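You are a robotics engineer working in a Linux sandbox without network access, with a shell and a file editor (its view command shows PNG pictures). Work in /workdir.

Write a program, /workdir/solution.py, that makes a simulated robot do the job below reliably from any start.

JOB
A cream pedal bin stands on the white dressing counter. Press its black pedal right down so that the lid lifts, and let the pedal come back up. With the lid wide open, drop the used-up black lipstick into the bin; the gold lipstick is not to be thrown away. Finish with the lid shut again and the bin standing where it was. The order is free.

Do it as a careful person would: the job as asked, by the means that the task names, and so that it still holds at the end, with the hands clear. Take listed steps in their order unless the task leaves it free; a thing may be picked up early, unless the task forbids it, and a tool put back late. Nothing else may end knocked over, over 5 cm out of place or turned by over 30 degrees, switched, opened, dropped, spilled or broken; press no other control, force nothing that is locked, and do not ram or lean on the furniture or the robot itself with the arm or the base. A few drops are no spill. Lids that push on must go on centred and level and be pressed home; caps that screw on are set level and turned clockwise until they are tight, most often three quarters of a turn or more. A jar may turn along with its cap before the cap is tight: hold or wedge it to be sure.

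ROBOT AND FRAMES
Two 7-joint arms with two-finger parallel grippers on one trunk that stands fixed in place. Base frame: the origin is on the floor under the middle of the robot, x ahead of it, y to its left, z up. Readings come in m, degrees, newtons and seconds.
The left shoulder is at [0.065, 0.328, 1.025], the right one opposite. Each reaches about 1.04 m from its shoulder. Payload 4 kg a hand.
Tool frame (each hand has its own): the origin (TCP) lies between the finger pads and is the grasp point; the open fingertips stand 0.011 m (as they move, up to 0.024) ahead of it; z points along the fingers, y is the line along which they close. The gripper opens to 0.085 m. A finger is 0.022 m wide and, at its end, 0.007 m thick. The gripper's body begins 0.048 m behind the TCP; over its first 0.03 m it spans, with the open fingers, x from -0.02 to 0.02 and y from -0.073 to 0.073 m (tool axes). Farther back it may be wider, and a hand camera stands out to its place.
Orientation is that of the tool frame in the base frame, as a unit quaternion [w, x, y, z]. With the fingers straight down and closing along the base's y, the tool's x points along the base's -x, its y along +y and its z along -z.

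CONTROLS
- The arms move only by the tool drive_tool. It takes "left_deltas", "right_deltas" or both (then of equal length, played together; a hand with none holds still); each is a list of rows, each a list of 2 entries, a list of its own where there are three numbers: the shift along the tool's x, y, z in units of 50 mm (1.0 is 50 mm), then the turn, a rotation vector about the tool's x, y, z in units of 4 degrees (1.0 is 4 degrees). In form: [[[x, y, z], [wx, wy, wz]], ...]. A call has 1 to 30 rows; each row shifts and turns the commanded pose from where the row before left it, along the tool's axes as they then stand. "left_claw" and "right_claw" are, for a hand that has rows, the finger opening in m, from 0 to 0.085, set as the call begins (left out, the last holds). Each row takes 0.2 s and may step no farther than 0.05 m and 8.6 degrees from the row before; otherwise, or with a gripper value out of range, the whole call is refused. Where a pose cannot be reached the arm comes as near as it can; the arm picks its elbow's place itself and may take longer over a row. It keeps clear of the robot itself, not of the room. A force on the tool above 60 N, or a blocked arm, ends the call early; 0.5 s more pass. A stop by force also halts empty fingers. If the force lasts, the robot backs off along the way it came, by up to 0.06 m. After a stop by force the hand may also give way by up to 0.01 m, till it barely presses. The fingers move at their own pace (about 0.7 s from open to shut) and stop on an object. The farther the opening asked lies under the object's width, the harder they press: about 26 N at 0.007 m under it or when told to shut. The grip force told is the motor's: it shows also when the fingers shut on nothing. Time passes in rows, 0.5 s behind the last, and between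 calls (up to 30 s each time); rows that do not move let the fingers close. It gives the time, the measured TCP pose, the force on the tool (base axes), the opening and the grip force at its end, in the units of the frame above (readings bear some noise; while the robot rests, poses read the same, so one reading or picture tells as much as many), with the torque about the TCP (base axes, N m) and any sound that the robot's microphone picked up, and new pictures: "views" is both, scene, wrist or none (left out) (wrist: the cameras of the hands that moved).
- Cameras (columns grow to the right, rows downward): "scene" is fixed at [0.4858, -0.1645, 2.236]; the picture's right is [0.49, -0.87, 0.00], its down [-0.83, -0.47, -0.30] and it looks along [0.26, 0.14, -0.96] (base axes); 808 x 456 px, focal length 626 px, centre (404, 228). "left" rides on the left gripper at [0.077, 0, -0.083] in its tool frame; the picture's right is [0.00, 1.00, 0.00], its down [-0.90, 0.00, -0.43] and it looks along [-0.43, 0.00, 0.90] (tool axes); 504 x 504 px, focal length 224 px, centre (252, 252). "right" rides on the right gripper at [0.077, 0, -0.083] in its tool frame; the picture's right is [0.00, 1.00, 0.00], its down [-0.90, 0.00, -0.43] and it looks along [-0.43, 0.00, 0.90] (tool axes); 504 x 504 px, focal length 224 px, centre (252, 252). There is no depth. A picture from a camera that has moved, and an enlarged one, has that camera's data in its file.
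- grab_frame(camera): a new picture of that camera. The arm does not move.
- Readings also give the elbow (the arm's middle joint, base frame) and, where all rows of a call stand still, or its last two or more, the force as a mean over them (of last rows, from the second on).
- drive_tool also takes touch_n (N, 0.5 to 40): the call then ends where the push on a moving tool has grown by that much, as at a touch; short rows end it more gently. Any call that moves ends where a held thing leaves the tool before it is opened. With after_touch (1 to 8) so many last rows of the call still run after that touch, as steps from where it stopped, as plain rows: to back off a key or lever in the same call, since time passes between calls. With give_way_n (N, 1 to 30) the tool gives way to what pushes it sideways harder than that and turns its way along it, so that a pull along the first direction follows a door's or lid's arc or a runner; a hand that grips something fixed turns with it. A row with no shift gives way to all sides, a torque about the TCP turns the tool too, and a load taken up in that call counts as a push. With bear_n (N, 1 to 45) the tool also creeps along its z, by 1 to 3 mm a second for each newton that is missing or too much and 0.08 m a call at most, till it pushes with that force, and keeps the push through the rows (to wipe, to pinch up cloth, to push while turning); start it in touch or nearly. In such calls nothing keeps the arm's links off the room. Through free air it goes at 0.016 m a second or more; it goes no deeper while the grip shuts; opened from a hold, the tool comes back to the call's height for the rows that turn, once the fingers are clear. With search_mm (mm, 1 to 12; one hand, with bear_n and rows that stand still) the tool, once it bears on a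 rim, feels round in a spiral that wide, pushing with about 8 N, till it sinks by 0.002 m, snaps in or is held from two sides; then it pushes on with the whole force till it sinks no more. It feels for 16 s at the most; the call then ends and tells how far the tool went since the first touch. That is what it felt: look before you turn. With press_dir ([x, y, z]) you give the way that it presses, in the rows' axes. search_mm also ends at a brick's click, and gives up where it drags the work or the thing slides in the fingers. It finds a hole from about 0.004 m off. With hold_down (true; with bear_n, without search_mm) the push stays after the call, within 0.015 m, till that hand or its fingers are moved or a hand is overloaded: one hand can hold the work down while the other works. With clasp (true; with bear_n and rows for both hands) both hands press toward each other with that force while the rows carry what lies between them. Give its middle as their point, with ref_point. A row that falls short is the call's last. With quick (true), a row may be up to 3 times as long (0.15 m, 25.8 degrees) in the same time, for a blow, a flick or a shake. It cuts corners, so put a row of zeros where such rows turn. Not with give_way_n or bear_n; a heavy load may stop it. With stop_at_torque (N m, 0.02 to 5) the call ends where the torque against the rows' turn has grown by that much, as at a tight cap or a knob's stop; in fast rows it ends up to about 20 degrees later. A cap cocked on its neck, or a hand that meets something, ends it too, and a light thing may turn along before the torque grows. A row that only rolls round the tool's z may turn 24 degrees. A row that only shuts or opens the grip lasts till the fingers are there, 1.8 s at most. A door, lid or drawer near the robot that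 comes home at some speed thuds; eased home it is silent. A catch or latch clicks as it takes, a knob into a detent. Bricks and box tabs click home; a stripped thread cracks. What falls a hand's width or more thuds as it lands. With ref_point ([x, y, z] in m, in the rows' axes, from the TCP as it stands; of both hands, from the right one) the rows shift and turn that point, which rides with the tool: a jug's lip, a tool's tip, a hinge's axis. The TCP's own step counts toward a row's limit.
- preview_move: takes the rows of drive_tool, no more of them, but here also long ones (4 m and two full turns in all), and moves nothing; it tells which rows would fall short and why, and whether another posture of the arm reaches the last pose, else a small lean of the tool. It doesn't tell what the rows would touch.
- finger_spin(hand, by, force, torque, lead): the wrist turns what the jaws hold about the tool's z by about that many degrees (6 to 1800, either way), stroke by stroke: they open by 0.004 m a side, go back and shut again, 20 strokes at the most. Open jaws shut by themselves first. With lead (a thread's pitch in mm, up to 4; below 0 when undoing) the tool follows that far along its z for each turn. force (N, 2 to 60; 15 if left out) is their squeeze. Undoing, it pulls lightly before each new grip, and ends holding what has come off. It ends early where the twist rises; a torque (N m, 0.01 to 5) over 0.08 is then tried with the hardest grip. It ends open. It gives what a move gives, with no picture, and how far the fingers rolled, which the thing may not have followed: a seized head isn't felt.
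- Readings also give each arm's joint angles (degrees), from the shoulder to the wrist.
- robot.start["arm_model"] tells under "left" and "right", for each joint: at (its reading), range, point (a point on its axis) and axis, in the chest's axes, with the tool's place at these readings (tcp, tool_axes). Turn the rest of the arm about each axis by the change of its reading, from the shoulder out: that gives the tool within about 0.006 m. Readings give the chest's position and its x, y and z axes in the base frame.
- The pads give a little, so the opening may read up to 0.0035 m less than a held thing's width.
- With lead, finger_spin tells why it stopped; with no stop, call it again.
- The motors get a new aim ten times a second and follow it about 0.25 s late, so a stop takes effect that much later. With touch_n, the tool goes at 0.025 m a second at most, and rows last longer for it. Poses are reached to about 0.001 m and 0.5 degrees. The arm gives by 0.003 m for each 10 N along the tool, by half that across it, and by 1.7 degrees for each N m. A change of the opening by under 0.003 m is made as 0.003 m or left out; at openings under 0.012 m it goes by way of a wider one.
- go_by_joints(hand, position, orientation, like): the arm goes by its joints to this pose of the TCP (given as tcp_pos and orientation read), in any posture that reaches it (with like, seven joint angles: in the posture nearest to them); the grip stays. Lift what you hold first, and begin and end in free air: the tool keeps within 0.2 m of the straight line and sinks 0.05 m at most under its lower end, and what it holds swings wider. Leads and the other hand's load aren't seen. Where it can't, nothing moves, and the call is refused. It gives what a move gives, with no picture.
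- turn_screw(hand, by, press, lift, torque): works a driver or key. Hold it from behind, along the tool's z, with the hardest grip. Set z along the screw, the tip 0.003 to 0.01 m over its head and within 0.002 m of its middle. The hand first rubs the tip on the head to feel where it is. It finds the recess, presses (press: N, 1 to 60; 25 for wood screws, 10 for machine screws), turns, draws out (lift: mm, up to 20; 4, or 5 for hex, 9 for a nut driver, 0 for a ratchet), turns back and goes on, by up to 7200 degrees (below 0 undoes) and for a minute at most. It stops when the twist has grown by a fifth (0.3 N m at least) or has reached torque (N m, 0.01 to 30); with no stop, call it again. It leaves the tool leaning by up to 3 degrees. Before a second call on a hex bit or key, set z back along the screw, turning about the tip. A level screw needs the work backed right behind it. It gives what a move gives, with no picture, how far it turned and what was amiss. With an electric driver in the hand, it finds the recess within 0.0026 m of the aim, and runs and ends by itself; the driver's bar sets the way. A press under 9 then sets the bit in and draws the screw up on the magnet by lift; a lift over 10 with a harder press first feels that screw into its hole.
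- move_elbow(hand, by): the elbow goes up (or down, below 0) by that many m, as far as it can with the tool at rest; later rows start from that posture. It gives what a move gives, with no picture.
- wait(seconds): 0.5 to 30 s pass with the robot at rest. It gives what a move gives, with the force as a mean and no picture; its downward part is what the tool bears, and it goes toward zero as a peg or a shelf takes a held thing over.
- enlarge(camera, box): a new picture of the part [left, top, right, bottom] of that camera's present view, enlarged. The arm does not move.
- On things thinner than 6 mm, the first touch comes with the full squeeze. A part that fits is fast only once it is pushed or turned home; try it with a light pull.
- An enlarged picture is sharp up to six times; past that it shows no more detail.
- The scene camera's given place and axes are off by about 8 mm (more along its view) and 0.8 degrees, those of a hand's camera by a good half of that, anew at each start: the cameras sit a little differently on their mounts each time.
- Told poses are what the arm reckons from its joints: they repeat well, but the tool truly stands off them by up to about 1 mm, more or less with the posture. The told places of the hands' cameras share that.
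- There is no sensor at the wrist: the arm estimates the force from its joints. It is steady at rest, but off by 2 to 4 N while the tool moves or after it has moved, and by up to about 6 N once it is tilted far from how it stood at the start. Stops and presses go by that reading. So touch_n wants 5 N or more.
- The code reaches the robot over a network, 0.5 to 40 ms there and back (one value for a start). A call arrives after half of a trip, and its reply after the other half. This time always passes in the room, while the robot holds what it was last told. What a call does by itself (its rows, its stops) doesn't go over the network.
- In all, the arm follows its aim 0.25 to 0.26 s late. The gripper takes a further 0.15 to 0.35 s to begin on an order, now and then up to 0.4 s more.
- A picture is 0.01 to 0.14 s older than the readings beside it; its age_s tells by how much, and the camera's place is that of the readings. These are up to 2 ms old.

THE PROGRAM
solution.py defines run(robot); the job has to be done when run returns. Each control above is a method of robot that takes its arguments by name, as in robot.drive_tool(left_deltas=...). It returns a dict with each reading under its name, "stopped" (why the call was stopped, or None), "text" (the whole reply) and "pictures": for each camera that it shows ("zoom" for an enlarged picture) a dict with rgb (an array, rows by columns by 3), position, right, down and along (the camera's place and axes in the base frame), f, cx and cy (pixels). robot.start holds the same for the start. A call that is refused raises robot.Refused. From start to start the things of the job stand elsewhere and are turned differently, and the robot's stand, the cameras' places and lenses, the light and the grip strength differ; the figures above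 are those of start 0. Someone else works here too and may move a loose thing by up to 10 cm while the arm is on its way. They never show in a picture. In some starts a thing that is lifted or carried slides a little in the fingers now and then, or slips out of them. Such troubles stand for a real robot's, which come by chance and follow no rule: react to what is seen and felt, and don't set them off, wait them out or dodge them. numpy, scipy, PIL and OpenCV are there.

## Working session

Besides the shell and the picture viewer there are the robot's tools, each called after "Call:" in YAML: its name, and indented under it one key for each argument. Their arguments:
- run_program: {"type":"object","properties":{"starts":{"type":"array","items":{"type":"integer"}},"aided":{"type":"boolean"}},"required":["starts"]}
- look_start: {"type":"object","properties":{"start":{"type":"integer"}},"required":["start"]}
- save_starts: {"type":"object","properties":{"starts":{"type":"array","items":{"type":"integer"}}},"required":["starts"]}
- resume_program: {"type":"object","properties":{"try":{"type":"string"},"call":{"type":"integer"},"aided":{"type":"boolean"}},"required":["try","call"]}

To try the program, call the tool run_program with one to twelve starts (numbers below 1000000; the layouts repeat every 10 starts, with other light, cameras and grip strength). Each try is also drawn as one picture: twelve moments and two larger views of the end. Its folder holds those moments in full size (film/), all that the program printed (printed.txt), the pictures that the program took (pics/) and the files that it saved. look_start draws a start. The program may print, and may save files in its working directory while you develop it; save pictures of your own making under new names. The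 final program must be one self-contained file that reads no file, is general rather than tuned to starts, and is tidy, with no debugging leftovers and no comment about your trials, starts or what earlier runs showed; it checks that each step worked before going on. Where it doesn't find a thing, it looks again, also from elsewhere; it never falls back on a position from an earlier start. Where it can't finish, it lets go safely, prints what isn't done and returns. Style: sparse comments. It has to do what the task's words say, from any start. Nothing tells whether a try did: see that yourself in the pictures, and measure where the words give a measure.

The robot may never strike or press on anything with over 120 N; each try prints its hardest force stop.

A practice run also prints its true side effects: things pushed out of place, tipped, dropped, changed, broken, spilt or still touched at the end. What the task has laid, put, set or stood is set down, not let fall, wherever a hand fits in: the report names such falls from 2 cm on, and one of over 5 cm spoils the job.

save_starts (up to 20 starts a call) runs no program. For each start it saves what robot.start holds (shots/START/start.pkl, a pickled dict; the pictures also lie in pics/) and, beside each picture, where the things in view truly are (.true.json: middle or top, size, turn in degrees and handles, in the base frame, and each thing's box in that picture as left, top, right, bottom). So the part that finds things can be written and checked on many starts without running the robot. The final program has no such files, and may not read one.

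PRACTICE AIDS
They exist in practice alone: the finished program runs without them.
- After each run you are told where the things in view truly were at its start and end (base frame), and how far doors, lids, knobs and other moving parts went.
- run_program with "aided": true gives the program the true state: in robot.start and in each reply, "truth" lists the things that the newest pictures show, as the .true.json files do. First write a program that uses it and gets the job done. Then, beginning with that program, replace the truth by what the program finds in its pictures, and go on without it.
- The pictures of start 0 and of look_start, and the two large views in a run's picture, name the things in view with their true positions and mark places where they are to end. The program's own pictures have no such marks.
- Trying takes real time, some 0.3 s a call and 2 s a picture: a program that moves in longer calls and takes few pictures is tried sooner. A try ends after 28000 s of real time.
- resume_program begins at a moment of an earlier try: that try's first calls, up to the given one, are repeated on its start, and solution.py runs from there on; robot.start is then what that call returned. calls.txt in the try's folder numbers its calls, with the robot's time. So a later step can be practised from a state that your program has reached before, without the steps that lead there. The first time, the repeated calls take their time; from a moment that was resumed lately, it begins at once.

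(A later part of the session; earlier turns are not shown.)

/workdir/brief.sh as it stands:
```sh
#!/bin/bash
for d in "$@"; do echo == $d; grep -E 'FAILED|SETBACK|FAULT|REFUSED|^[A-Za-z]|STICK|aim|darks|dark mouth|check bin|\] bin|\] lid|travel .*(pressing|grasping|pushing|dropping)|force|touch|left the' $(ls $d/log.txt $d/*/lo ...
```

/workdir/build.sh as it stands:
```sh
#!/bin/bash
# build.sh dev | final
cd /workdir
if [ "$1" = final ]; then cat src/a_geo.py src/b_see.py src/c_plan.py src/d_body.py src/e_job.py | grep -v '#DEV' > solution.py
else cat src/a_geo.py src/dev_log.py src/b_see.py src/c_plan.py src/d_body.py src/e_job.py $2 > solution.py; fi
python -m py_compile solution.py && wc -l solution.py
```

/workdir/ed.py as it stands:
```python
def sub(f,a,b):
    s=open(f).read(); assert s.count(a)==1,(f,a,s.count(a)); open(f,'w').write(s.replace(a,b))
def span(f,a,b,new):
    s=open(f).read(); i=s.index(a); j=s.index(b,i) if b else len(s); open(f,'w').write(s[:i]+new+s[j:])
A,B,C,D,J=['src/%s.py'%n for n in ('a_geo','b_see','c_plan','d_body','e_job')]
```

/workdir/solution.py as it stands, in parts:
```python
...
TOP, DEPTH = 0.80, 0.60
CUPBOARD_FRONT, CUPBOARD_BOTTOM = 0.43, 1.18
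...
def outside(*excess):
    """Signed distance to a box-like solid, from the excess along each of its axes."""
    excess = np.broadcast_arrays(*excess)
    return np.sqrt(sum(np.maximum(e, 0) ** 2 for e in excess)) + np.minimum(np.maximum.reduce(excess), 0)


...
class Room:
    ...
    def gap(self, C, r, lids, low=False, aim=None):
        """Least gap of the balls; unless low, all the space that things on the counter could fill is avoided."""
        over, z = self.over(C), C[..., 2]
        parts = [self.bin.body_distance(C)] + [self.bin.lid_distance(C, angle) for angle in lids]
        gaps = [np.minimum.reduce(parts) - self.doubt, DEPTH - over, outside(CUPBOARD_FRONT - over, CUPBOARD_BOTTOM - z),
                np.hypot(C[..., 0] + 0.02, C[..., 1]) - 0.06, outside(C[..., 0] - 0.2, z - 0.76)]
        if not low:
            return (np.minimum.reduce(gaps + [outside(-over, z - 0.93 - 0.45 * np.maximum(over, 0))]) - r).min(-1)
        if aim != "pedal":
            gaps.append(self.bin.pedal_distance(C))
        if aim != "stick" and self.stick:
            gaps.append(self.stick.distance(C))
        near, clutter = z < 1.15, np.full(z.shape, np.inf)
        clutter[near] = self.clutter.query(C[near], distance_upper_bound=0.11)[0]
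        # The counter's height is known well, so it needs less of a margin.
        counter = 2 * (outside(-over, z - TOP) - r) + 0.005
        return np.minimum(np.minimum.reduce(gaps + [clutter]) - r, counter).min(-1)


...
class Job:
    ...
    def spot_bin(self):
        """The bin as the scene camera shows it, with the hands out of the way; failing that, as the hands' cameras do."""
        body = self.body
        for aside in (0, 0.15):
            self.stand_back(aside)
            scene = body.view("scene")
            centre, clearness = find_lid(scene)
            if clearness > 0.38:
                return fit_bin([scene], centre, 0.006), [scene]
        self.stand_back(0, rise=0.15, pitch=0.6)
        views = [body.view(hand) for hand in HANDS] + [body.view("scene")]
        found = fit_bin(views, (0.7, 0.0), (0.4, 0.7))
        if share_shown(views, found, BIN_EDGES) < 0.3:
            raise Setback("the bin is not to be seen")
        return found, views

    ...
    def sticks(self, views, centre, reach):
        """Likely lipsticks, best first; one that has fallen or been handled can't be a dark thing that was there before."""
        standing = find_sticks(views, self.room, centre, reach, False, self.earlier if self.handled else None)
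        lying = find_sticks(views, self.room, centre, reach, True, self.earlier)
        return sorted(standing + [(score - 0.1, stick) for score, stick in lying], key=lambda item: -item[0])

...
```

```bash
cd /workdir && python - <<'E'
from ed import *
sub(A,'''        gaps = [np.minimum.reduce(parts) - self.doubt, DEPTH - over, outside(CUPBOARD_FRONT - over, CUPBOARD_BOTTOM - z),
                np.hypot(C[..., 0] + 0.02, C[..., 1]) - 0.06, outside(C[..., 0] - 0.2, z - 0.76)]
''','''        wall, cupboard = DEPTH - over, outside(CUPBOARD_FRONT - over, CUPBOARD_BOTTOM - z)
        mast, stand = np.hypot(C[..., 0] + 0.02, C[..., 1]) - 0.06, outside(C[..., 0] - 0.2, z - 0.76)
        gaps = [np.minimum.reduce(parts) - self.doubt, wall, cupboard, mast, stand]
''')
sub(J,"The bin as the scene camera shows it, with the hands out of the way; failing that, as the hands' cameras do.","The bin as the scene camera shows it or, failing that, the hands' cameras; and the views used.")
sub(J,"Likely lipsticks, best first; one that has fallen or been handled can't be a dark thing that was there before.","Likely lipsticks, best first; a fallen or handled one can't be a dark thing that was there before.")
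E
./build.sh final; awk 'length>120{print FILENAME": "FNR": "length}' solution.py; sed -n '/^class Job/,$p' solution.py
```

```text
1313 solution.py
class Job:
    def __init__(self, robot):
        self.body = Body(robot)
        self.pilot = Pilot(self.body)
        self.first_poses = {hand: self.body.pose(hand) for hand in HANDS}
        self.earlier = None  # the scene before anything was touched
        self.hints = []  # places where the lipstick may be, with their likelihoods
        self.handled = False
        self.grasp = self.drop = None  # the plans by which the lipstick was taken and is to be dropped

    @property
    def room(self):
        return self.pilot.room

    def scan(self, target, slant=0.0):
        """Three views of the target from a hand, or none if no hand gets there."""
        plan = self.pilot.choose(looking(self.room, target, slant))
        if not plan:
            return []
        plan = self.pilot.reach(plan)
        views = [self.body.view(plan.hand)]
        for step in (1, 2):
            self.pilot.follow(plan, step)
            views.append(self.body.view(plan.hand))
        return views

    def note_clutter(self, views, target):
        room = self.room
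        points = np.vstack([room.points[apart(room.points, target) > 0.16], raised_points(views, room)])
        room.set_clutter(points[room.stick.distance(points) > 0.018] if room.stick else points)

    def stand_back(self, aside, rise=0.0, pitch=0.0):
        """Takes the hands out of the scene camera's way, even before anything is known of the room."""
        if self.room:
            return self.pilot.park(*HANDS)
        for hand, (p, R) in self.first_poses.items():
            ahead = Rotation.from_rotvec([0, -pitch, 0]).as_matrix()
            self.body.slide(hand, p + (-0.12, aside * np.sign(p[1]), rise), ahead @ R, 0.03)

    def spot_bin(self):
        """The bin as the scene camera shows it or, failing that, the hands' cameras; and the views used."""
        body = self.body
        for aside in (0, 0.15):
            self.stand_back(aside)
            scene = body.view("scene")
            centre, clearness = find_lid(scene)
            if clearness > 0.38:
                return fit_bin([scene], centre, 0.006), [scene]
        self.stand_back(0, rise=0.15, pitch=0.6)
        views = [body.view(hand) for hand in HANDS] + [body.view("scene")]
        found = fit_bin(views, (0.7, 0.0), (0.4, 0.7))
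        if share_shown(views, found, BIN_EDGES) < 0.3:
            raise Setback("the bin is not to be seen")
        return found, views

    def survey(self):
        """Finds the bin and the counter, and takes a close look at the pedal and what stands round it."""
        rough, first_views = self.spot_bin()
        scene = first_views[-1]
        self.pilot.room = Room(rough, *find_counter(first_views, rough.centre), doubt=0.025)
        target = rough.pedal
        for turn in (2.1, -2.1, 0, 0):
            views = self.scan(target)
            found = fit_bin(views, rough.centre, 0.045) if views else rough
            if views and share_shown(views, found, BIN_EDGES) > 0.3 and share_shown(views, found, PEDAL_EDGES) > 0.35:
                if apart(found.pedal, target) < 0.1:
                    break
                target = found.pedal
            else:
                target = Bin(*rough.pose + UP * turn).pedal
        else:
            raise Setback("the pedal is not to be seen")
        error = found.centre - fit_bin([scene], found.centre, 0.045).centre
        self.body.offsets["scene"] += error
        scene.eye += error
        self.pilot.room = Room(found, *find_counter(views + [scene], found.centre))
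        self.earlier = self.earlier or scene
        self.add_hints([scene])
        self.add_hints(views)
        self.note_clutter(views, target)

    def lid_open(self):
        """With the pedal up the lid stands either shut or wide open, and then the mouth shows black."""
        centre = self.room.bin.centre
        dark = dark_mouth([self.body.view("scene")], centre)
        if np.isnan(dark):
            self.pilot.park(*HANDS)
            dark = dark_mouth([self.body.view("scene")], centre)
        if np.isnan(dark):
            dark = dark_mouth(self.scan(centre + UP * (RIM + 0.05)) + [self.body.view("scene")], centre)
        if np.isnan(dark):
            raise Setback("the lid is not to be seen")
        self.room.lids = WIDE if dark > 0.25 else SHUT
        return self.room.lids == WIDE

    def check_bin(self, hand):
        views, known = [self.body.view(hand), self.body.view("scene")], self.room.bin
        found = fit_bin(views, known.centre, 0.11)
        gain = share_shown(views, found, BIN_EDGES) - share_shown(views, known, BIN_EDGES)
        if gain > 0.15 and apart(found.pedal, known.pedal) > 0.015:
            self.room.bin, self.room.doubt = found, 0.015
            raise Setback("the bin has been moved")

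    def press(self, plan):
        """Presses the pedal until it stops, which has to be at its full depth."""
        body, hand, bottom = self.body, plan.hand, plan.points[END]
        if self.pilot.follow(plan, ENTRY):
            body.slide(hand, bottom + UP * 0.004, plan.R, step=0.004, touch_n=35)
            for _ in range(16):
                before = body.pose(hand)[0][2]
                body.shift(hand, -UP * 0.0025)
                z, force = body.pose(hand)[0][2], body.state[hand + "_ft_force"][2]
                stalled = before - z < 0.001
                if stalled and force > 4 and -0.009 < z - bottom[2] < 0.004:
                    return
                if force > 48 or z < bottom[2] - 0.009 or np.linalg.norm(body.state[hand + "_wrist_torque"]) > 2:
                    break
        body.arms[hand].shunned.append(plan.q[HOVER])
        raise Setback("the pedal did not go right down")

    def push_lid(self, plan):
        plan = self.pilot.reach(plan)
        if self.pilot.follow(plan, ENTRY):
            self.pilot.follow(plan, ENTRY + 2, END, step=0.008, touch_n=9)
            self.body.wait(1)
        self.pilot.withdraw(plan)
        return plan

    def open_lid(self):
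        """One hand presses the pedal; the other tips the lifted lid back to where it stays by itself."""
        pilot = self.pilot
        if self.room and self.room.lids == ANYWHERE and self.lid_open():
            return
        self.survey()
        room = self.room
        widen, options = pushing_lid(room, LID_LIFTED, 91), []
        for hand in HANDS:
            press = pilot.plan(hand, pressing(room))
            push = press and pilot.plan(other_hand(hand), widen, self.body.balls(hand, press.q[END]))
            options.append((press, push))
        press, push = cheapest_pair(options, "pedal and lid are")
        press = pilot.reach(press)
        self.check_bin(press.hand)
        helper = other_hand(press.hand)
        pilot.idle.discard(press.hand)
        try:
            self.press(press)
            room.lids = (LID_LIFTED,)
            push = self.push_lid(pilot.plan(helper, widen, known=push))
            room.lids = (LID_LIFTED, LID_WIDE)
        finally:
            pilot.park(helper)
            pilot.withdraw(press, 0.005)
            pilot.idle.add(press.hand)
            room.lids = ANYWHERE
        if not self.lid_open():
            self.body.arms[helper].shunned.append(push.q[HOVER])
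            raise Setback("the lid did not stay open")

    def sticks(self, views, centre, reach):
        """Likely lipsticks, best first; a fallen or handled one can't be a dark thing that was there before."""
        standing = find_sticks(views, self.room, centre, reach, False, self.earlier if self.handled else None)
        lying = find_sticks(views, self.room, centre, reach, True, self.earlier)
        return sorted(standing + [(score - 0.1, stick) for score, stick in lying], key=lambda item: -item[0])

    def add_hints(self, views):
        found = self.sticks(views, self.room.bin.centre, 0.8)
        self.hints += [(score, stick.centre) for score, stick in found if score > 0.45]

    def search(self, slant):
        """Looks closely at one likely place after another, and beside the bin where the scene camera can't see."""
        room, best, least = self.room, None, 0.55
        beside = room.bin.centre + room.inward * (0.17 - room.over(room.bin.centre)) + UP * TOP
        self.add_hints([self.body.view("scene")])
        self.hints += [(0.6, beside + np.cross(UP, room.inward) * along) for along in (0.27, -0.27, 0.55, -0.55)]
        tried = []
        while least < 0.75 and len(tried) < 7:
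            untried = [hint for hint in self.hints if all(apart(place, hint[1]) > 0.09 for place in tried)]
            if not untried:
                break
            target = max(untried, key=lambda hint: hint[0] - 0.4 * apart(hint[1], beside))[1]
            tried.append(target)
            views = self.scan(target, slant)
            if views:
                for score, stick in self.sticks(views, target, 0.11):
                    score += 0.15 * any(odds > 0.7 and apart(place, stick.centre) < 0.025 for odds, place in self.hints)
                    if score > least:
                        best, least = (stick, views), score
                self.add_hints(views)
        return best

    def find_lipstick(self):
        found = self.search(0.55) or self.search(0.2)
        if not found:
            raise DeadEnd("the black lipstick is not to be seen")
        stick, views = found
        if self.room.stick and apart(stick.centre, self.room.stick.centre) > 0.02:
            for arm in self.body.arms.values():
                arm.shunned.clear()
        self.room.stick = stick
        self.earlier = self.earlier.without(ball_solids(stick.centre[None], np.array([STICK_LEN / 2])))
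        self.note_clutter(views, stick.centre)

    def aim(self, plan):
        """How far the lipstick stands off its known place, as the hand sees it on its way in."""
        view, known = self.body.view(plan.hand), self.room.stick
        for score, stick in find_sticks([view], self.room, known.centre, 0.02, known.lying):
            if score > 0.3 and apart(stick.centre, known.centre) < 0.014:
                return stick.centre - known.centre
        self.add_hints([view])
        raise Setback("the lipstick is not where it was")

    def pick(self, plan):
        pilot, body = self.pilot, self.body
        try:
            if not pilot.follow(plan, ENTRY):
                raise Setback("the hand did not get to the lipstick")
            offset = self.aim(plan)
            if not pilot.follow(plan, ENTRY + 1, END, offset=offset, step=0.01, touch_n=10):
                raise Setback("the hand met something on its way to the lipstick")
            body.grip(plan.hand, 0.0)
            if not body.holding(plan.hand):
                body.grip(plan.hand, plan.paths.opening)
                raise Setback("the fingers missed the lipstick")
            pilot.loaded, pilot.trail, self.handled = plan.hand, [plan.points[END]], True
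        except Setback:
            body.arms[plan.hand].shunned.append(plan.q[HOVER])
            raise
        finally:
            pilot.withdraw(plan)
        pilot.check_load()

    def fetch(self):
        pilot, room, options = self.pilot, self.room, []
        self.find_lipstick()
        for hand in HANDS:
            grasp = pilot.plan(hand, grasping(room, 0.07))
            if not grasp or grasp.cost > 3:
                grasp = cheapest([grasp, pilot.plan(hand, grasping(room, 0.048))])
            options.append((grasp, grasp and pilot.plan(hand, dropping(room), now=grasp.q[HOVER])))
        grasp, self.drop = cheapest_pair(options, "the lipstick is")
        self.grasp = pilot.reach(grasp)
        self.pick(self.grasp)

    def put_back(self):
        """Sets the lipstick down where it was taken from."""
        pilot, plan = self.pilot, self.grasp
        if pilot.loaded:
            if not any(pilot.travel(plan) for _ in range(3)) or not pilot.follow(plan, ENTRY):
                raise Setback("no free way to set the lipstick down")
            pilot.follow(plan, END, step=0.01, touch_n=7)
            self.body.grip(plan.hand, plan.paths.opening)
            pilot.loaded = None
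            pilot.withdraw(plan)

    def check_mouth(self, hand):
        views, room = [self.body.view(hand), self.body.view("scene")], self.room
        dark = dark_mouth(views, room.bin.centre)
        if dark < 0.8:
            places = grid(room.bin.centre, 0.12, 0.005)
            places = places[dark_mouth(views, places) > 0.95]
            if len(places):
                room.bin, room.doubt = Bin(*places.mean(0) + UP * room.bin.pose[2]), 0.015
                raise Setback("the bin has been moved")
        if dark < 0.25:
            room.lids = EITHER
            raise Setback("the lid has fallen shut")

    def release(self):
        """Lets go low over the mouth and listens for the landing."""
        pilot, body, hand = self.pilot, self.body, self.pilot.loaded
        drop = pilot.reach(pilot.plan(hand, dropping(self.room), known=self.drop))
        self.check_mouth(hand)
        try:
            arrived = pilot.follow(drop, -1)
            pilot.check_load()
            if not arrived:
                body.arms[hand].shunned.append(drop.q[HOVER])
                raise Setback("the hand did not get down to the bin's mouth")
            thuds = body.thuds
            body.grip(hand, DROP_OPENING)
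            pilot.loaded = None
        finally:
            pilot.follow(drop, HOVER)
        if body.thuds == thuds:
            body.grip(hand, 0.085)
        if body.thuds == thuds:
            raise Setback("the lipstick was not heard to land")

    def throw(self):
        pilot = self.pilot
        try:
            if self.room.lids != WIDE and not self.lid_open():
                self.put_back()
                self.open_lid()
            if not pilot.loaded:
                self.fetch()
            self.release()
        except Slip:
            lost = np.array(pilot.trail[-2:])
            if self.room.lids != WIDE or apart(lost, self.room.bin.centre).max() > BIN_R - 0.05:
                self.hints = [(0.8, place * (1, 1, 0) + UP * TOP) for place in lost]
                raise

    def shut_lid(self):
        """Tips the lid forward past its balance, from where it comes down by itself."""
        if self.room.lids == WIDE or self.lid_open():
            push = self.push_lid(self.pilot.choose(pushing_lid(self.room, LID_WIDE, 66)))
            self.room.lids = ANYWHERE
            self.pilot.park(*HANDS)
            if self.lid_open():
                self.body.arms[push.hand].shunned.append(push.q[HOVER])
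                raise Setback("the lid stays open")


def attempt(what, step, tries):
    for _ in range(tries):
        try:
            step()
            return True
        except Setback as setback:
            print(f"{what}: {setback}")
            if isinstance(setback, DeadEnd):
                break
    print(f"Not done: {what}.")
    return False


def run(robot):
    job = Job(robot)
    if attempt("opening the lid", job.open_lid, 4):
        attempt("dropping the black lipstick into the bin", job.throw, 7)
        attempt("setting the lipstick down again", job.put_back, 3)
    else:
        print("Not done: dropping the black lipstick into the bin.")
    if job.room:
        attempt("shutting the lid", job.shut_lid, 4)
        job.pilot.park(*HANDS)
```

```bash
cd /workdir && cp -r src src_v3 && ./build.sh dev
```

```text
1354 solution.py
```

Call:
run_program:
  starts: [1109,20453,777772,3060,61235,8847]

```text
start 1109: the program ran to its end; ended at 246 s after 103 calls; force stops 0; side effects: none; picture: runs/023_start1109/film.png
truly, at the start (base frame, m): pedal middle [0.755, -0.389, 0.839], turned to -0.0 degrees (shut 0.0, open 6.0); pedal bin lid middle [0.667, -0.269, 1.163], turned to -0.0 degrees (shut 0.0, open 94.0); lipstick middle [0.841, -0.148, 0.825], turned -45.0 degrees; pedal bin middle [0.667, -0.268, 0.972], turned 36.0 degrees; gel polish pot middle [0.403, -0.474, 0.809], turned -45.0 degrees; nail brush middle [0.395, -0.579, 0.88], turned -56.0 degrees; brush pot middle [0.41, -0.594, 0.84], turned -45.0 degrees
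truly, at the end (base frame, m): pedal middle [0.755, -0.389, 0.839], turned to -0.0 degrees (shut 0.0, open 6.0); pedal bin lid middle [0.667, -0.269, 1.163], turned to -0.0 degrees (shut 0.0, open 94.0); lipstick middle [0.604, -0.283, 0.835], turned 54.0 degrees; pedal bin middle [0.667, -0.268, 0.972], turned 36.0 degrees; nail brush middle [0.395, -0.579, 0.88], turned -56.0 degrees; face cream lid middle [0.304, -0.728, 0.847], turned -135.0 degrees; face cream jar middle [0.304, -0.728, 0.825], turned -135.0 degrees; brush pot middle [0.41, -0.594, 0.84], turned -45.0 degrees
truly, parts that move: pedal turns from 0 (shut) to 6 (open) degrees: -0 at the start, -0 to 6.5 on the way, -0 at the end; pedal bin lid turns from 0 (shut) to 94 (open) degrees: -0 at the start, -0 to 94 on the way, -0 at the end; nail lamp long timer button slides from 0 (shut) to 3 (open) mm: -0 at the start, -0 to -0 on the way, -0 at the end; nail lamp short timer button slides from 0 (shut) to 3 (open) mm: -0 at the start, -0 to -0 on the way, -0 at the end; medicine cabinet tablet door turns from 0 (shut) to 110 (open) degrees: 0 at the start, 0 to 0 on the way, 0 at the end; eye shadow compact lid turns from 0 (shut) to 125 (open) degrees: -0 at the start, -0 to -0 on the way, -0 at the end; wax warmer dial turns from 0 (shut) to 120 (open) degrees: 0 at the start, 0 to 0 on the way, 0 at the end; facial steamer switch turns from 0 (shut) to 14 (open) degrees: -0 at the start, -0 to -0 on the way, -0 at the end

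start 20453: the program ran to its end; ended at 212 s after 92 calls; force stops 0; side effects: none; picture: runs/023_start20453/film.png
truly, at the start (base frame, m): pedal middle [0.547, 0.143, 0.839], turned to -0.0 degrees (shut 0.0, open 6.0); pedal bin lid middle [0.666, 0.054, 1.163], turned to -0.0 degrees (shut 0.0, open 94.0); lipstick middle [0.573, 0.205, 0.825], turned 45.0 degrees; pedal bin middle [0.667, 0.053, 0.972], turned -127.0 degrees; lipstick cap middle [0.474, 0.304, 0.85], turned 45.0 degrees; lipstick middle [0.474, 0.304, 0.825], turned 45.0 degrees; facial steamer switch middle [0.583, 0.399, 0.873], turned to -0.0 degrees (shut 0.0, open 14.0); straightener arm middle [0.316, 0.528, 0.846], turned to 11.0 degrees (shut 0.0, open 11.0); lipstick cap middle [0.573, 0.205, 0.85], turned 45.0 degrees; facial steamer middle [0.615, 0.474, 0.931], turned -45.0 degrees; hair straightener middle [0.346, 0.559, 0.821], turned -45.0 degrees; heat mat middle [0.346, 0.559, 0.801], turned -45.0 degrees; hair straightener on button middle [0.421, 0.633, 0.84], slid to -0.0 (shut 0.0, open 0.003)
truly, at the end (base frame, m): pedal middle [0.547, 0.143, 0.839], turned to -0.0 degrees (shut 0.0, open 6.0); pedal bin lid middle [0.666, 0.054, 1.163], turned to -0.0 degrees (shut 0.0, open 94.0); lipstick middle [0.679, 0.061, 0.835], turned 148.0 degrees; pedal bin middle [0.667, 0.053, 0.972], turned -127.0 degrees; straightener arm middle [0.316, 0.528, 0.846], turned to 11.0 degrees (shut 0.0, open 11.0); lipstick cap middle [0.474, 0.304, 0.85], turned 45.0 degrees; lipstick middle [0.474, 0.304, 0.825], turned 45.0 degrees
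truly, parts that move: pedal turns from 0 (shut) to 6 (open) degrees: -0 at the start, -0 to 6.5 on the way, -0 at the end; pedal bin lid turns from 0 (shut) to 94 (open) degrees: -0 at the start, -0 to 94 on the way, -0 at the end; facial steamer switch turns from 0 (shut) to 14 (open) degrees: -0 at the start, -0 to -0 on the way, -0 at the end; straightener arm turns from 0 (shut) to 11 (open) degrees: 11 at the start, 11 to 11 on the way, 11 at the end; hair straightener on button slides from 0 (shut) to 3 (open) mm: -0 at the start, -0 to -0 on the way, -0 at the end; wax warmer dial turns from 0 (shut) to 120 (open) degrees: 0 at the start, 0 to 0 on the way, 0 at the end; medicine cabinet tablet door turns from 0 (shut) to 110 (open) degrees: 0 at the start, 0 to 0 on the way, 0 at the end; nail lamp short timer button slides from 0 (shut) to 3 (open) mm: -0 at the start, -0 to -0 on the way, -0 at the end

start 777772: the program ran to its end; ended at 173 s after 81 calls; force stops 0; side effects: none; picture: runs/023_start777772/film.png
truly, at the start (base frame, m): pedal middle [0.561, -0.308, 0.839], turned to -0.0 degrees (shut 0.0, open 6.0); pedal bin lid middle [0.665, -0.202, 1.163], turned to -0.0 degrees (shut 0.0, open 94.0); lipstick middle [0.912, -0.007, 0.825], turned -45.0 degrees; pedal bin middle [0.666, -0.201, 0.972], turned -44.0 degrees; nail brush middle [0.466, -0.437, 0.88], turned -56.0 degrees; brush pot middle [0.481, -0.453, 0.84], turned -45.0 degrees; gel polish pot middle [0.474, -0.332, 0.809], turned -45.0 degrees; face cream lid middle [0.375, -0.587, 0.847], turned -135.0 degrees; face cream jar middle [0.375, -0.587, 0.825], turned -135.0 degrees
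truly, at the end (base frame, m): pedal middle [0.561, -0.308, 0.839], turned to -0.0 degrees (shut 0.0, open 6.0); pedal bin lid middle [0.665, -0.202, 1.163], turned to -0.0 degrees (shut 0.0, open 94.0); lipstick middle [0.611, -0.192, 0.835], turned -80.0 degrees; pedal bin middle [0.666, -0.201, 0.972], turned -44.0 degrees
truly, parts that move: pedal turns from 0 (shut) to 6 (open) degrees: -0 at the start, -0 to 6.5 on the way, -0 at the end; pedal bin lid turns from 0 (shut) to 94 (open) degrees: -0 at the start, -0 to 94 on the way, -0 at the end; eye shadow compact lid turns from 0 (shut) to 125 (open) degrees: -0 at the start, -0 to -0 on the way, -0 at the end; nail lamp long timer button slides from 0 (shut) to 3 (open) mm: -0 at the start, -0 to -0 on the way, -0 at the end; medicine cabinet tablet door turns from 0 (shut) to 110 (open) degrees: 0 at the start, 0 to 0 on the way, 0 at the end; medicine cabinet plaster door turns from 0 (shut) to 110 (open) degrees: 0 at the start, 0 to 0 on the way, 0 at the end; sunday lid turns from 0 (shut) to 120 (open) degrees: -0 at the start, -0 to -0 on the way, -0 at the end; nail lamp short timer button slides from 0 (shut) to 3 (open) mm: -0 at the start, -0 to -0 on the way, -0 at the end

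start 3060: the program ran to its end; ended at 189 s after 93 calls; force stops 0; side effects: none; picture: runs/023_start3060/film.png
truly, at the start (base frame, m): pedal middle [0.689, 0.047, 0.839], turned to -0.0 degrees (shut 0.0, open 6.0); pedal bin lid middle [0.795, -0.057, 1.163], turned to -0.0 degrees (shut 0.0, open 94.0); lipstick middle [0.643, 0.134, 0.825], turned 45.0 degrees; pedal bin middle [0.796, -0.058, 0.972], turned -134.0 degrees; straightener arm middle [0.387, 0.457, 0.846], turned to 11.0 degrees (shut 0.0, open 11.0); lipstick cap middle [0.544, 0.233, 0.85], turned 45.0 degrees; hair straightener middle [0.417, 0.488, 0.821], turned -45.0 degrees; heat mat middle [0.417, 0.488, 0.801], turned -45.0 degrees; lipstick middle [0.544, 0.233, 0.825], turned 45.0 degrees; facial steamer switch middle [0.654, 0.328, 0.873], turned to -0.0 degrees (shut 0.0, open 14.0); hair straightener on button middle [0.491, 0.562, 0.84], slid to -0.0 (shut 0.0, open 0.003); facial steamer middle [0.686, 0.403, 0.931], turned -45.0 degrees; lipstick cap middle [0.643, 0.134, 0.85], turned 45.0 degrees
truly, at the end (base frame, m): pedal middle [0.689, 0.047, 0.839], turned to -0.0 degrees (shut 0.0, open 6.0); pedal bin lid middle [0.795, -0.057, 1.163], turned to -0.0 degrees (shut 0.0, open 94.0); lipstick middle [0.746, -0.014, 0.835], turned 58.0 degrees; pedal bin middle [0.796, -0.058, 0.972], turned -134.0 degrees; lipstick cap middle [0.544, 0.233, 0.85], turned 45.0 degrees
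truly, parts that move: pedal turns from 0 (shut) to 6 (open) degrees: -0 at the start, -0 to 6.5 on the way, -0 at the end; pedal bin lid turns from 0 (shut) to 94 (open) degrees: -0 at the start, -0 to 94 on the way, -0 at the end; straightener arm turns from 0 (shut) to 11 (open) degrees: 11 at the start, 11 to 11 on the way, 11 at the end; facial steamer switch turns from 0 (shut) to 14 (open) degrees: -0 at the start, -0 to -0 on the way, -0 at the end; hair straightener on button slides from 0 (shut) to 3 (open) mm: -0 at the start, -0 to -0 on the way, -0 at the end; wax warmer dial turns from 0 (shut) to 120 (open) degrees: 0 at the start, 0 to 0 on the way, 0 at the end; nail lamp short timer button slides from 0 (shut) to 3 (open) mm: -0 at the start, -0 to -0 on the way, -0 at the end; medicine cabinet tablet door turns from 0 (shut) to 110 (open) degrees: 0 at the start, 0 to 0 on the way, 0 at the end

start 61235: the program ran to its end; ended at 197 s after 85 calls; force stops 0; side effects: none; picture: runs/023_start61235/film.png
truly, at the start (base frame, m): pedal middle [0.627, -0.289, 0.839], turned to -0.0 degrees (shut 0.0, open 6.0); pedal bin lid middle [0.718, -0.171, 1.163], turned to -0.0 degrees (shut 0.0, open 94.0); lipstick middle [0.983, 0.064, 0.825], turned -45.0 degrees; pedal bin middle [0.719, -0.17, 0.972], turned -38.0 degrees; nail brush middle [0.536, -0.367, 0.88], turned -56.0 degrees; face cream lid middle [0.445, -0.516, 0.847], turned -135.0 degrees; brush pot middle [0.552, -0.382, 0.84], turned -45.0 degrees; face cream jar middle [0.445, -0.516, 0.825], turned -135.0 degrees; gel polish pot middle [0.544, -0.262, 0.809], turned -45.0 degrees; nail polish cap middle [0.544, -0.615, 0.854], turned -135.0 degrees
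truly, at the end (base frame, m): pedal middle [0.627, -0.289, 0.839], turned to -0.0 degrees (shut 0.0, open 6.0); pedal bin lid middle [0.718, -0.171, 1.163], turned to -0.0 degrees (shut 0.0, open 94.0); lipstick middle [0.681, -0.117, 0.835], turned 34.0 degrees; pedal bin middle [0.719, -0.17, 0.972], turned -38.0 degrees; nail brush middle [0.536, -0.367, 0.88], turned -56.0 degrees; face cream lid middle [0.445, -0.516, 0.847], turned -135.0 degrees; face cream jar middle [0.445, -0.516, 0.825], turned -135.0 degrees; brush pot middle [0.552, -0.382, 0.84], turned -45.0 degrees; gel polish pot middle [0.544, -0.262, 0.809], turned -45.0 degrees
truly, parts that move: pedal turns from 0 (shut) to 6 (open) degrees: -0 at the start, -0 to 6.5 on the way, -0 at the end; pedal bin lid turns from 0 (shut) to 94 (open) degrees: -0 at the start, -0 to 94 on the way, -0 at the end; nail lamp long timer button slides from 0 (shut) to 3 (open) mm: -0 at the start, -0 to -0 on the way, -0 at the end; eye shadow compact lid turns from 0 (shut) to 125 (open) degrees: -0 at the start, -0 to -0 on the way, -0 at the end; medicine cabinet tablet door turns from 0 (shut) to 110 (open) degrees: 0 at the start, 0 to 0 on the way, 0 at the end; medicine cabinet plaster door turns from 0 (shut) to 110 (open) degrees: 0 at the start, 0 to 0 on the way, 0 at the end; nail lamp short timer button slides from 0 (shut) to 3 (open) mm: -0 at the start, -0 to -0 on the way, -0 at the end; dresser make-up drawer slides from 0 (shut) to 370 (open) mm: 0 at the start, 0 to 0 on the way, 0 at the end

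start 8847: the program ran to its end; ended at 178 s after 87 calls; force stops 0; side effects: none; picture: runs/023_start8847/film.png
truly, at the start (base frame, m): pedal middle [0.42, 0.262, 0.839], turned to -0.0 degrees (shut 0.0, open 6.0); pedal bin lid middle [0.527, 0.365, 1.163], turned to -0.0 degrees (shut 0.0, open 94.0); lipstick middle [0.396, 0.523, 0.825], turned 45.0 degrees; pedal bin middle [0.528, 0.366, 0.972], turned -46.0 degrees; lipstick cap middle [0.396, 0.523, 0.85], turned 45.0 degrees; lipstick cap middle [0.297, 0.622, 0.85], turned 45.0 degrees; lipstick middle [0.297, 0.622, 0.825], turned 45.0 degrees
truly, at the end (base frame, m): pedal middle [0.42, 0.262, 0.839], turned to -0.0 degrees (shut 0.0, open 6.0); pedal bin lid middle [0.527, 0.365, 1.163], turned to -0.0 degrees (shut 0.0, open 94.0); pedal bin middle [0.528, 0.366, 0.972], turned -46.0 degrees; lipstick cap middle [0.297, 0.622, 0.85], turned 45.0 degrees; straightener arm middle [0.139, 0.846, 0.846], turned to 11.0 degrees (shut 0.0, open 11.0); facial steamer switch middle [0.406, 0.717, 0.873], turned to -0.0 degrees (shut 0.0, open 14.0); heat mat middle [0.17, 0.877, 0.801], turned -45.0 degrees; hair straightener middle [0.17, 0.877, 0.821], turned -45.0 degrees
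truly, parts that move: pedal turns from 0 (shut) to 6 (open) degrees: -0 at the start, -0 to 6.5 on the way, -0 at the end; pedal bin lid turns from 0 (shut) to 94 (open) degrees: -0 at the start, -0 to 94 on the way, -0 at the end; facial steamer switch turns from 0 (shut) to 14 (open) degrees: -0 at the start, -0 to -0 on the way, -0 at the end; straightener arm turns from 0 (shut) to 11 (open) degrees: 11 at the start, 11 to 11 on the way, 11 at the end; hair straightener on button slides from 0 (shut) to 3 (open) mm: -0 at the start, -0 to -0 on the way, -0 at the end; nail lamp short timer button slides from 0 (shut) to 3 (open) mm: -0 at the start, -0 to -0 on the way, -0 at the end; medicine cabinet tablet door turns from 0 (shut) to 110 (open) degrees: 0 at the start, 0 to 0 on the way, 0 at the end; wax warmer dial turns from 0 (shut) to 120 (open) degrees: 0 at the start, 0 to 0 on the way, 0 at the end
```

```bash
cd /workdir; ls; ls runs | tail -20; cat build.sh; ./brief.sh runs/023_* | tail -120
```

```text
__pycache__
base.py
brief.sh
build.sh
dev.py
ed.py
exp.py
exp_press.py
f_many.py
f_slip.py
keep_dev.py
kin.py
layouts.py
lib.py
log.txt
mont.py
new_path.py
o1
o2
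out
pics
runs
shots
solution.py
src
src_old
src_v1
src_v2
src_v3
start0
stub_solution.py
t10.py
t11.py
t12.py
t13.py
t14.py
t15.py
t16.py
t17.py
t18.py
t19.py
t2.py
t20.py
t21.py
t22.py
t23.py
t24.py
t25.py
t26.py
t27.py
t28.py
t29.py
t3.py
t30.py
t4.py
t5.py
t6.py
t7.py
t8.py
t9.py
tr.py
vis.py
x_ref.py
020_start19
020_start29
021_start264
021_start4471
021_start500006
021_start731204
021_start88123
021_start913378
022_start13
022_start16
022_start18
022_start25
022_start27
022_start39
023_start1109
023_start20453
023_start3060
023_start61235
023_start777772
023_start8847
#!/bin/bash
# build.sh dev | final
cd /workdir
if [ "$1" = final ]; then cat src/a_geo.py src/b_see.py src/c_plan.py src/d_body.py src/e_job.py | grep -v '#DEV' > solution.py
else cat src/a_geo.py src/dev_log.py src/b_see.py src/c_plan.py src/d_body.py src/e_job.py $2 > solution.py; fi
python -m py_compile solution.py && wc -l solution.py
== runs/023_start1109
[  8] lid [ 0.67  -0.26   1.149] 0.941 
[ 42] bin [ 0.681 -0.258  5.342] [ 0.669 -0.268  5.318] ((0.698), (0.745)) 
[182] travel right pressing cost 5.7 3 
[202] check bin [-0.001  0.001  0.022] -0.010 
[271] travel left pushing_lid cost 8.1 4 
[320] travel left pushing_lid cost 6.8 3 
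[447] dark mouth 1.0 
[496] STICK (array([ 0.845, -0.155,  0.836]), False, (0.032)) 1.15 
[549] travel left grasping cost 4.2 3 
[571] aim 1.0 [-0.003  0.003  0.   ] 
[610] travel left dropping cost 4.7 6 
[655] darks 1.0 
[704] travel right pushing_lid cost 0.6 3 
[758] dark mouth 0.0 
== runs/023_start20453
[ 10] lid [0.66  0.055 1.149] 0.751 
[ 35] bin [0.657 0.051 2.483] [0.666 0.051 2.509] ((0.666), (0.781)) 
[125] travel right pressing cost 4.2 3 
[143] travel right pressing cost 4.7 3 
[171] check bin [ 0.001  0.001 -0.014] 0.103 
[231] travel left pushing_lid cost 0.7 3 
[355] dark mouth 1.0 
[386] STICK (array([0.577, 0.204, 0.836]), False, (0.102)) 1.15 
[466] travel left grasping cost 5.8 2 
[484] aim 0.304 [-0.003  0.004  0.   ] 
[515] travel left dropping cost 0.8 3 
[531] darks 1.0 
[570] travel right pushing_lid cost 1.3 3 
[641] dark mouth 0.0 
== runs/023_start3060
[  7] lid [ 0.785 -0.06   1.149] 0.857 
[ 41] bin [ 0.786 -0.059  2.36 ] [ 0.797 -0.056  2.356] ((0.694), (0.818)) 
[120] travel right pressing cost 2.8 2 
[130] check bin [-0.001 -0.001 -0.006] 0.004 
[179] travel left pushing_lid cost 1.1 3 
[320] dark mouth 1.0 
[341] STICK (array([0.642, 0.137, 0.836]), False, (-0.124)) 1.132 
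[371] travel left grasping cost 0.9 2 
[390] aim 0.705 [ 0.001 -0.001  0.   ] 
[425] travel left dropping cost 1.1 3 
[441] darks 1.0 
[477] travel right pushing_lid cost 1.8 3 
[537] dark mouth 0.0 
== runs/023_start61235
[  8] lid [ 0.72  -0.15   1.149] 0.787 
[ 37] bin [ 0.721 -0.149  4.043] [ 0.717 -0.168  4.047] ((0.653), (0.818)) 
[141] travel right pressing cost 5.6 2 
[154] check bin [ 0.003  0.001 -0.007] 0.032 
[204] travel left pushing_lid cost 0.9 2 
[316] dark mouth 1.0 
[360] STICK (array([0.982, 0.066, 0.836]), False, (-0.085)) 1.15 
[431] travel left grasping cost 1.5 2 
[447] aim 1.0 [ 0.002 -0.003  0.   ] 
[485] travel left dropping cost 1.1 4 
[524] darks 0.996 
[552] travel left pushing_lid cost 0.7 3 
[625] dark mouth 0.0 
== runs/023_start777772
[  9] lid [ 0.65  -0.22   1.149] 0.670 
[ 39] bin [ 0.647 -0.219  3.935] [ 0.669 -0.194  3.941] ((0.601), (0.818)) 
[121] travel right pressing cost 3.5 2 
[127] check bin [-0.    -0.002 -0.01 ] 0.002 
[167] travel left pushing_lid cost 0.9 2 
[272] dark mouth 1.0 
[315] STICK (array([ 0.917, -0.01 ,  0.836]), False, (-0.031)) 1.15 
[349] travel left grasping cost 1.2 2 
[362] aim 0.994 [-0.002  0.002  0.   ] 
[399] travel left dropping cost 0.9 4 
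[427] darks 0.996 
[454] travel left pushing_lid cost 0.7 3 
[507] dark mouth 0.0 
== runs/023_start8847
[  7] lid [0.525 0.38  1.149] 0.917 
[ 36] bin [0.527 0.383 3.904] [0.528 0.366 3.92 ] ((0.690), (0.654)) 
[117] travel right pressing cost 2.1 2 
[132] check bin [ 0.001 -0.002 -0.035] 0.077 
[183] travel left pushing_lid cost 0.6 2 
[302] dark mouth 1.0 
[341] STICK (array([0.395, 0.524, 0.836]), False, (-0.046)) 1.15 
[378] travel left grasping cost 1.5 3 
[402] aim 0.641 [ 0.001 -0.     0.   ] 
[439] travel left dropping cost 0.2 4 
[469] darks 1.0 
[504] travel left pushing_lid cost 2.2 3 
[576] dark mouth 0.0 
```

```bash
cd /workdir; ls runs/023_start8847 runs/023_start8847/film; cat runs/023_start8847/log.txt | tail -80; cat runs/023_start8847/printed.txt
```

```text
runs/023_start8847:
calls.txt
film
film.png
log.txt
pics
printed.txt
solution.py

runs/023_start8847/film:
00_0s.png
01_8s.png
02_41s.png
03_56s.png
04_74s.png
05_87s.png
06_94s.png
07_110s.png
08_132s.png
09_140s.png
10_169s.png
11_178s.png
[291] shift right [-0.    -0.002  0.087] [0.4107, 0.2505, 0.9206] [2.4, -1.7, -0.2] [0.02, 0.27, 0.26] 0.0 None  t=83.4 
[300] shift right [-0.129 -0.138  0.176] [0.2809, 0.1138, 1.0973] [2.2, -1.5, -1.0] [-0.16, 0.25, 0.26] 0.0 None  t=86.5 
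[302] dark mouth 1.0 
[303]    cand False [0.397 0.527 0.044] 0.99 b/r 0.94 
[303]    cand False [1.237 0.142 0.081] 0.57 b/r 2.76 
[303]    cand False [ 0.848  0.074 -0.066] 0.41 b/r 0.82 
[303] look for stick at [0.395 0.525 0.836] 
[304]    plan looking left cost 0.2 bias 0.0 awk 0.0 gap 0.065 tilt 24 
[304]    plan looking right cost 0.6 bias 0.2 awk 0.0 gap 0.065 tilt 35 
[304]    plan resting right cost 0.3 bias 0.0 awk 0.0 gap 0.180 tilt 15 
[304] travel right resting cost 0.3 2 
[313] swing right [ 61.  -1.  10. 100.  21.  66. 128.] off [ 0. -0. -0.  0.  0. -0. -0.] [0.3827, -0.0898, 1.1153] miss 0.0005 0.0 None  t=89.6 
[319] swing right [ 46.  -9.  19. 101.  16.  81. 127.] off [ 2. -0.  1.  0.  0.  0. -0.] [0.3597, -0.2779, 1.1254] miss 0.0007 0.0 None  t=91.1 
[319] arrival cost 1.503268912045079e-13 0.3079541193297337 
[319] travel left looking cost 0.2 2 
[325] swing left [ 17. -20.  18.  99.  22.  82.  97.] off [ 0.  0.  0. -0.  0.  0. -0.] [0.3267, 0.4665, 1.1929] miss 0.0008 0.0 None  t=93.7 
[325] arrival cost 0.039787478685637076 0.24223754385528157 
[328] grip left 0.085 0.0852  t=95.4 
[334] shift left [-0.036 -0.053 -0.028] [0.2904, 0.413, 1.1654] [-0.8, 2.2, -0.6] [-0.06, 0.32, -0.07] 0.0852 None  t=97.9 
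[339] shift left [-0.03   0.062  0.009] [0.2612, 0.4744, 1.1741] [-0.2, 0.9, -1.8] [0.1, 0.16, 0.01] 0.0852 None  t=99.4 
[340]    cand False [ 0.395  0.524 -0.047] 1.00 b/r 0.75 
[340]    cand False [0.297 0.622 0.08 ] 0.00 b/r 0.26 
[340]    cand True [0.298 0.636 1.514] 0.00 b/r 0.26 
[340]    cand False [ 0.395  0.524 -0.135] 1.00 b/r 0.75 
[341]    cand True [0.106 0.831 0.717] 0.00 b/r 0.38 
[341]    cand True [0.584 0.536 2.566] 0.00 b/r 0.06 
[341] STICK (array([0.395, 0.524, 0.836]), False, np.float64(-0.04657326085664553)) 1.15 
[345]    plan grasping left cost 1.5 bias 0.6 awk 0.2 gap 0.044 tilt 36 
[346]    plan dropping left cost 0.2 bias -0.3 awk 0.0 gap 0.050 tilt 15 
[347]    plan grasping right cost 5.8 bias 1.8 awk 0.0 gap 0.019 tilt 75 
[349]    plan grasping right cost 5.8 bias 3.0 awk 0.0 gap 0.025 tilt 71 
[349]    plan dropping right cost 1.4 bias 1.0 awk 0.0 gap 0.050 tilt 65 
[374] grip left 0.07 0.0704  t=110.1 
[378] travel left grasping cost 1.5 3 
[385] swing left [ 35. -32.  45.  98.  19.  85.  91.] off [-0.  0. -0. -0. -0.  0.  0.] [0.2877, 0.5158, 1.1742] miss 0.0006 0.0704 None  t=113.5 
[389] swing left [ 54. -34.  74.  89.  13.  86.  87.] off [ 0. -1. -0.  0.  0.  0. -0.] [0.3227, 0.5673, 1.1494] miss 0.0007 0.0704 None  t=115.5 
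[395] swing left [ 88. -45.  97.  81.   9.  95.  95.] off [-0. -1. -2. -0.  1.  0. -1.] [0.3891, 0.5157, 1.0883] miss 0.0009 0.0704 None  t=117.7 
[395] arrival cost 0.6495755054081139 1.4955542502432442 
[401] shift left [ 0.     0.051 -0.16 ] [0.3878, 0.5665, 0.928] [1.6, 1.3, -1.4] [-0.25, 0.12, 0.12] 0.0704 None  t=120.0 
[402]    cand False [ 0.396  0.524 -0.099] 0.64 b/r 0.86 
[402] aim 0.6419135084641832 [ 0.001 -0.     0.   ] 
[406] shift left [ 0.004 -0.011 -0.022] [0.3915, 0.5567, 0.906] [0.0, 1.0, -2.1] [-0.33, 0.03, 0.23] 0.0704 None  t=121.7 
[413] shift left [ 0.004 -0.033 -0.068] [0.3958, 0.5236, 0.838] [1.4, 2.0, -0.5] [-0.21, 0.04, 0.14] 0.0704 None  t=125.2 
[418] grip left 0.0 0.0208  t=126.8 
[429] shift left [-0.007  0.043  0.09 ] [0.3894, 0.5673, 0.9282] [1.3, 0.4, -3.4] [-0.27, 0.01, 0.04] 0.0208 None  t=129.6 
[438] shift left [-0.    -0.052  0.16 ] [0.3893, 0.5144, 1.0887] [-0.2, -0.2, -3.3] [-0.31, 0.07, 0.2] 0.0208 None  t=132.0 
[438]    plan dropping left cost 0.2 bias -0.3 awk 0.0 gap 0.050 tilt 15 
[439] travel left dropping cost 0.2 4 
[451] swing left [100. -23. 101.  64.  34. 101.  64.] off [-1. -1. -2.  0.  1.  0. -1.] [0.4241, 0.5921, 1.2226] miss 0.0012 0.0208 None  t=135.3 
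[459] swing left [115.  -4. 102.  52.  33. 103.  93.] off [-3. -1. -5.  0.  2.  1. -1.] [0.4577, 0.4184, 1.3835] miss 0.0007 0.0208 None  t=137.5 
[468] swing left [137. -21. 126.  53.  13. 100.  62.] off [-3. -1. -7.  0.  4.  0. -2.] [0.5359, 0.3717, 1.249] miss 0.0004 0.0208 None  t=140.3 
[468] arrival cost -0.1724616959844113 0.21345119341556246 
[469] darks 1.0 
[477] shift left [ 0.   -0.   -0.12] [0.5358, 0.3708, 1.1292] [-0.5, 1.9, -0.2] [-0.1, 0.03, 0.02] 0.0208 None  t=142.4 
[481] KEYS {'stopped': None, 'time': 143.7, 'heard': 'thud', 'pictures': {}} 
[481] grip left 0.045 0.0452  t=143.7 heard: thud
[488] shift left [0.   0.   0.12] [0.5356, 0.3714, 1.249] [-0.8, 1.5, -1.1] [-0.12, -0.06, -0.01] 0.0452 None  t=146.5 
[489]    plan pushing_lid left cost 2.2 bias 1.0 awk 0.0 gap 0.035 tilt 71 
[489]    plan pushing_lid right cost 122.0 bias 2.5 awk 0.0 gap -0.024 tilt 103 
[490]    plan pushing_lid right cost 123.5 bias 1.6 awk 0.0 gap -0.028 tilt 104 
[491]    plan pushing_lid right cost 122.3 bias 2.3 awk 0.0 gap -0.025 tilt 102 
[501] grip left 0.0 0.0  t=151.1 
[504] travel left pushing_lid cost 2.2 3 
[511] swing left [115. -24. 107.  47.  -1.  85.  94.] off [-1. -1. -3.  0.  2. -0. -1.] [0.594, 0.3863, 1.3694] miss 0.0006 0.0 None  t=155.6 
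[518] swing left [ 98. -25.  97.  41. -20.  69. 129.] off [ 0. -1. -4. -0.  5. -0. -2.] [0.5875, 0.4537, 1.5541] miss 0.0006 0.0 None  t=158.0 
[523] swing left [ 91. -40. 109.  46. -26.  85. 146.] off [-0. -1. -3.  0.  3. -1. -1.] [0.5425, 0.6165, 1.3694] miss 0.0010 0.0 None  t=159.8 
[523] arrival cost 1.5705402230529528 2.237094566132225 
[529] shift left [ 0.071 -0.037 -0.04 ] [0.6141, 0.579, 1.3297] [1.1, 3.7, 0.3] [-0.05, 0.17, -0.47] 0.0 None  t=161.5 
[540] shift left [-0.048 -0.047  0.008] [0.5665, 0.5325, 1.3387] [1.6, 4.1, -0.4] [-0.03, 0.12, -0.33] 0.0 None  t=164.7 
[551] shift left [-0.044 -0.043 -0.004] [0.5228, 0.4895, 1.3352] [2.8, 1.8, -0.4] [0.04, 0.19, -0.42] 0.0 None  t=167.8 
[554] KEYS {'stopped': None, 'time': 169.3, 'heard': 'thud', 'pictures': {}} 
[554] wait  t=169.3 heard: thud
[560] shift left [ 0.091  0.09  -0.005] [0.6127, 0.579, 1.3309] [2.0, 2.3, -0.3] [0.21, 0.08, -0.26] 0.0 None  t=171.9 
[563] shift left [-0.07   0.038  0.039] [0.5427, 0.6169, 1.3707] [2.6, 2.4, -1.1] [-0.04, -0.02, -0.22] 0.0 None  t=173.5 
[564]    plan resting left cost 1.2 bias 0.7 awk 0.0 gap 0.161 tilt 0 
[564] travel left resting cost 1.2 2 
[570] swing left [ 71. -19. 122.  67. -12.  89. 146.] off [ 1.  1.  2.  0. -1.  0.  1.] [0.3682, 0.6743, 1.2266] miss 0.0009 0.0 None  t=176.2 
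[575] swing left [ 52.   4. 139.  88.  -2.  94. 146.] off [-6.  1. -5.  0. -1. -0.  1.] [0.1148, 0.6282, 1.1588] miss 0.0003 0.0 None  t=178.1 
[575] arrival cost 0.7000035789906922 1.2115859287245643 
[576] dark mouth 0.0 
```

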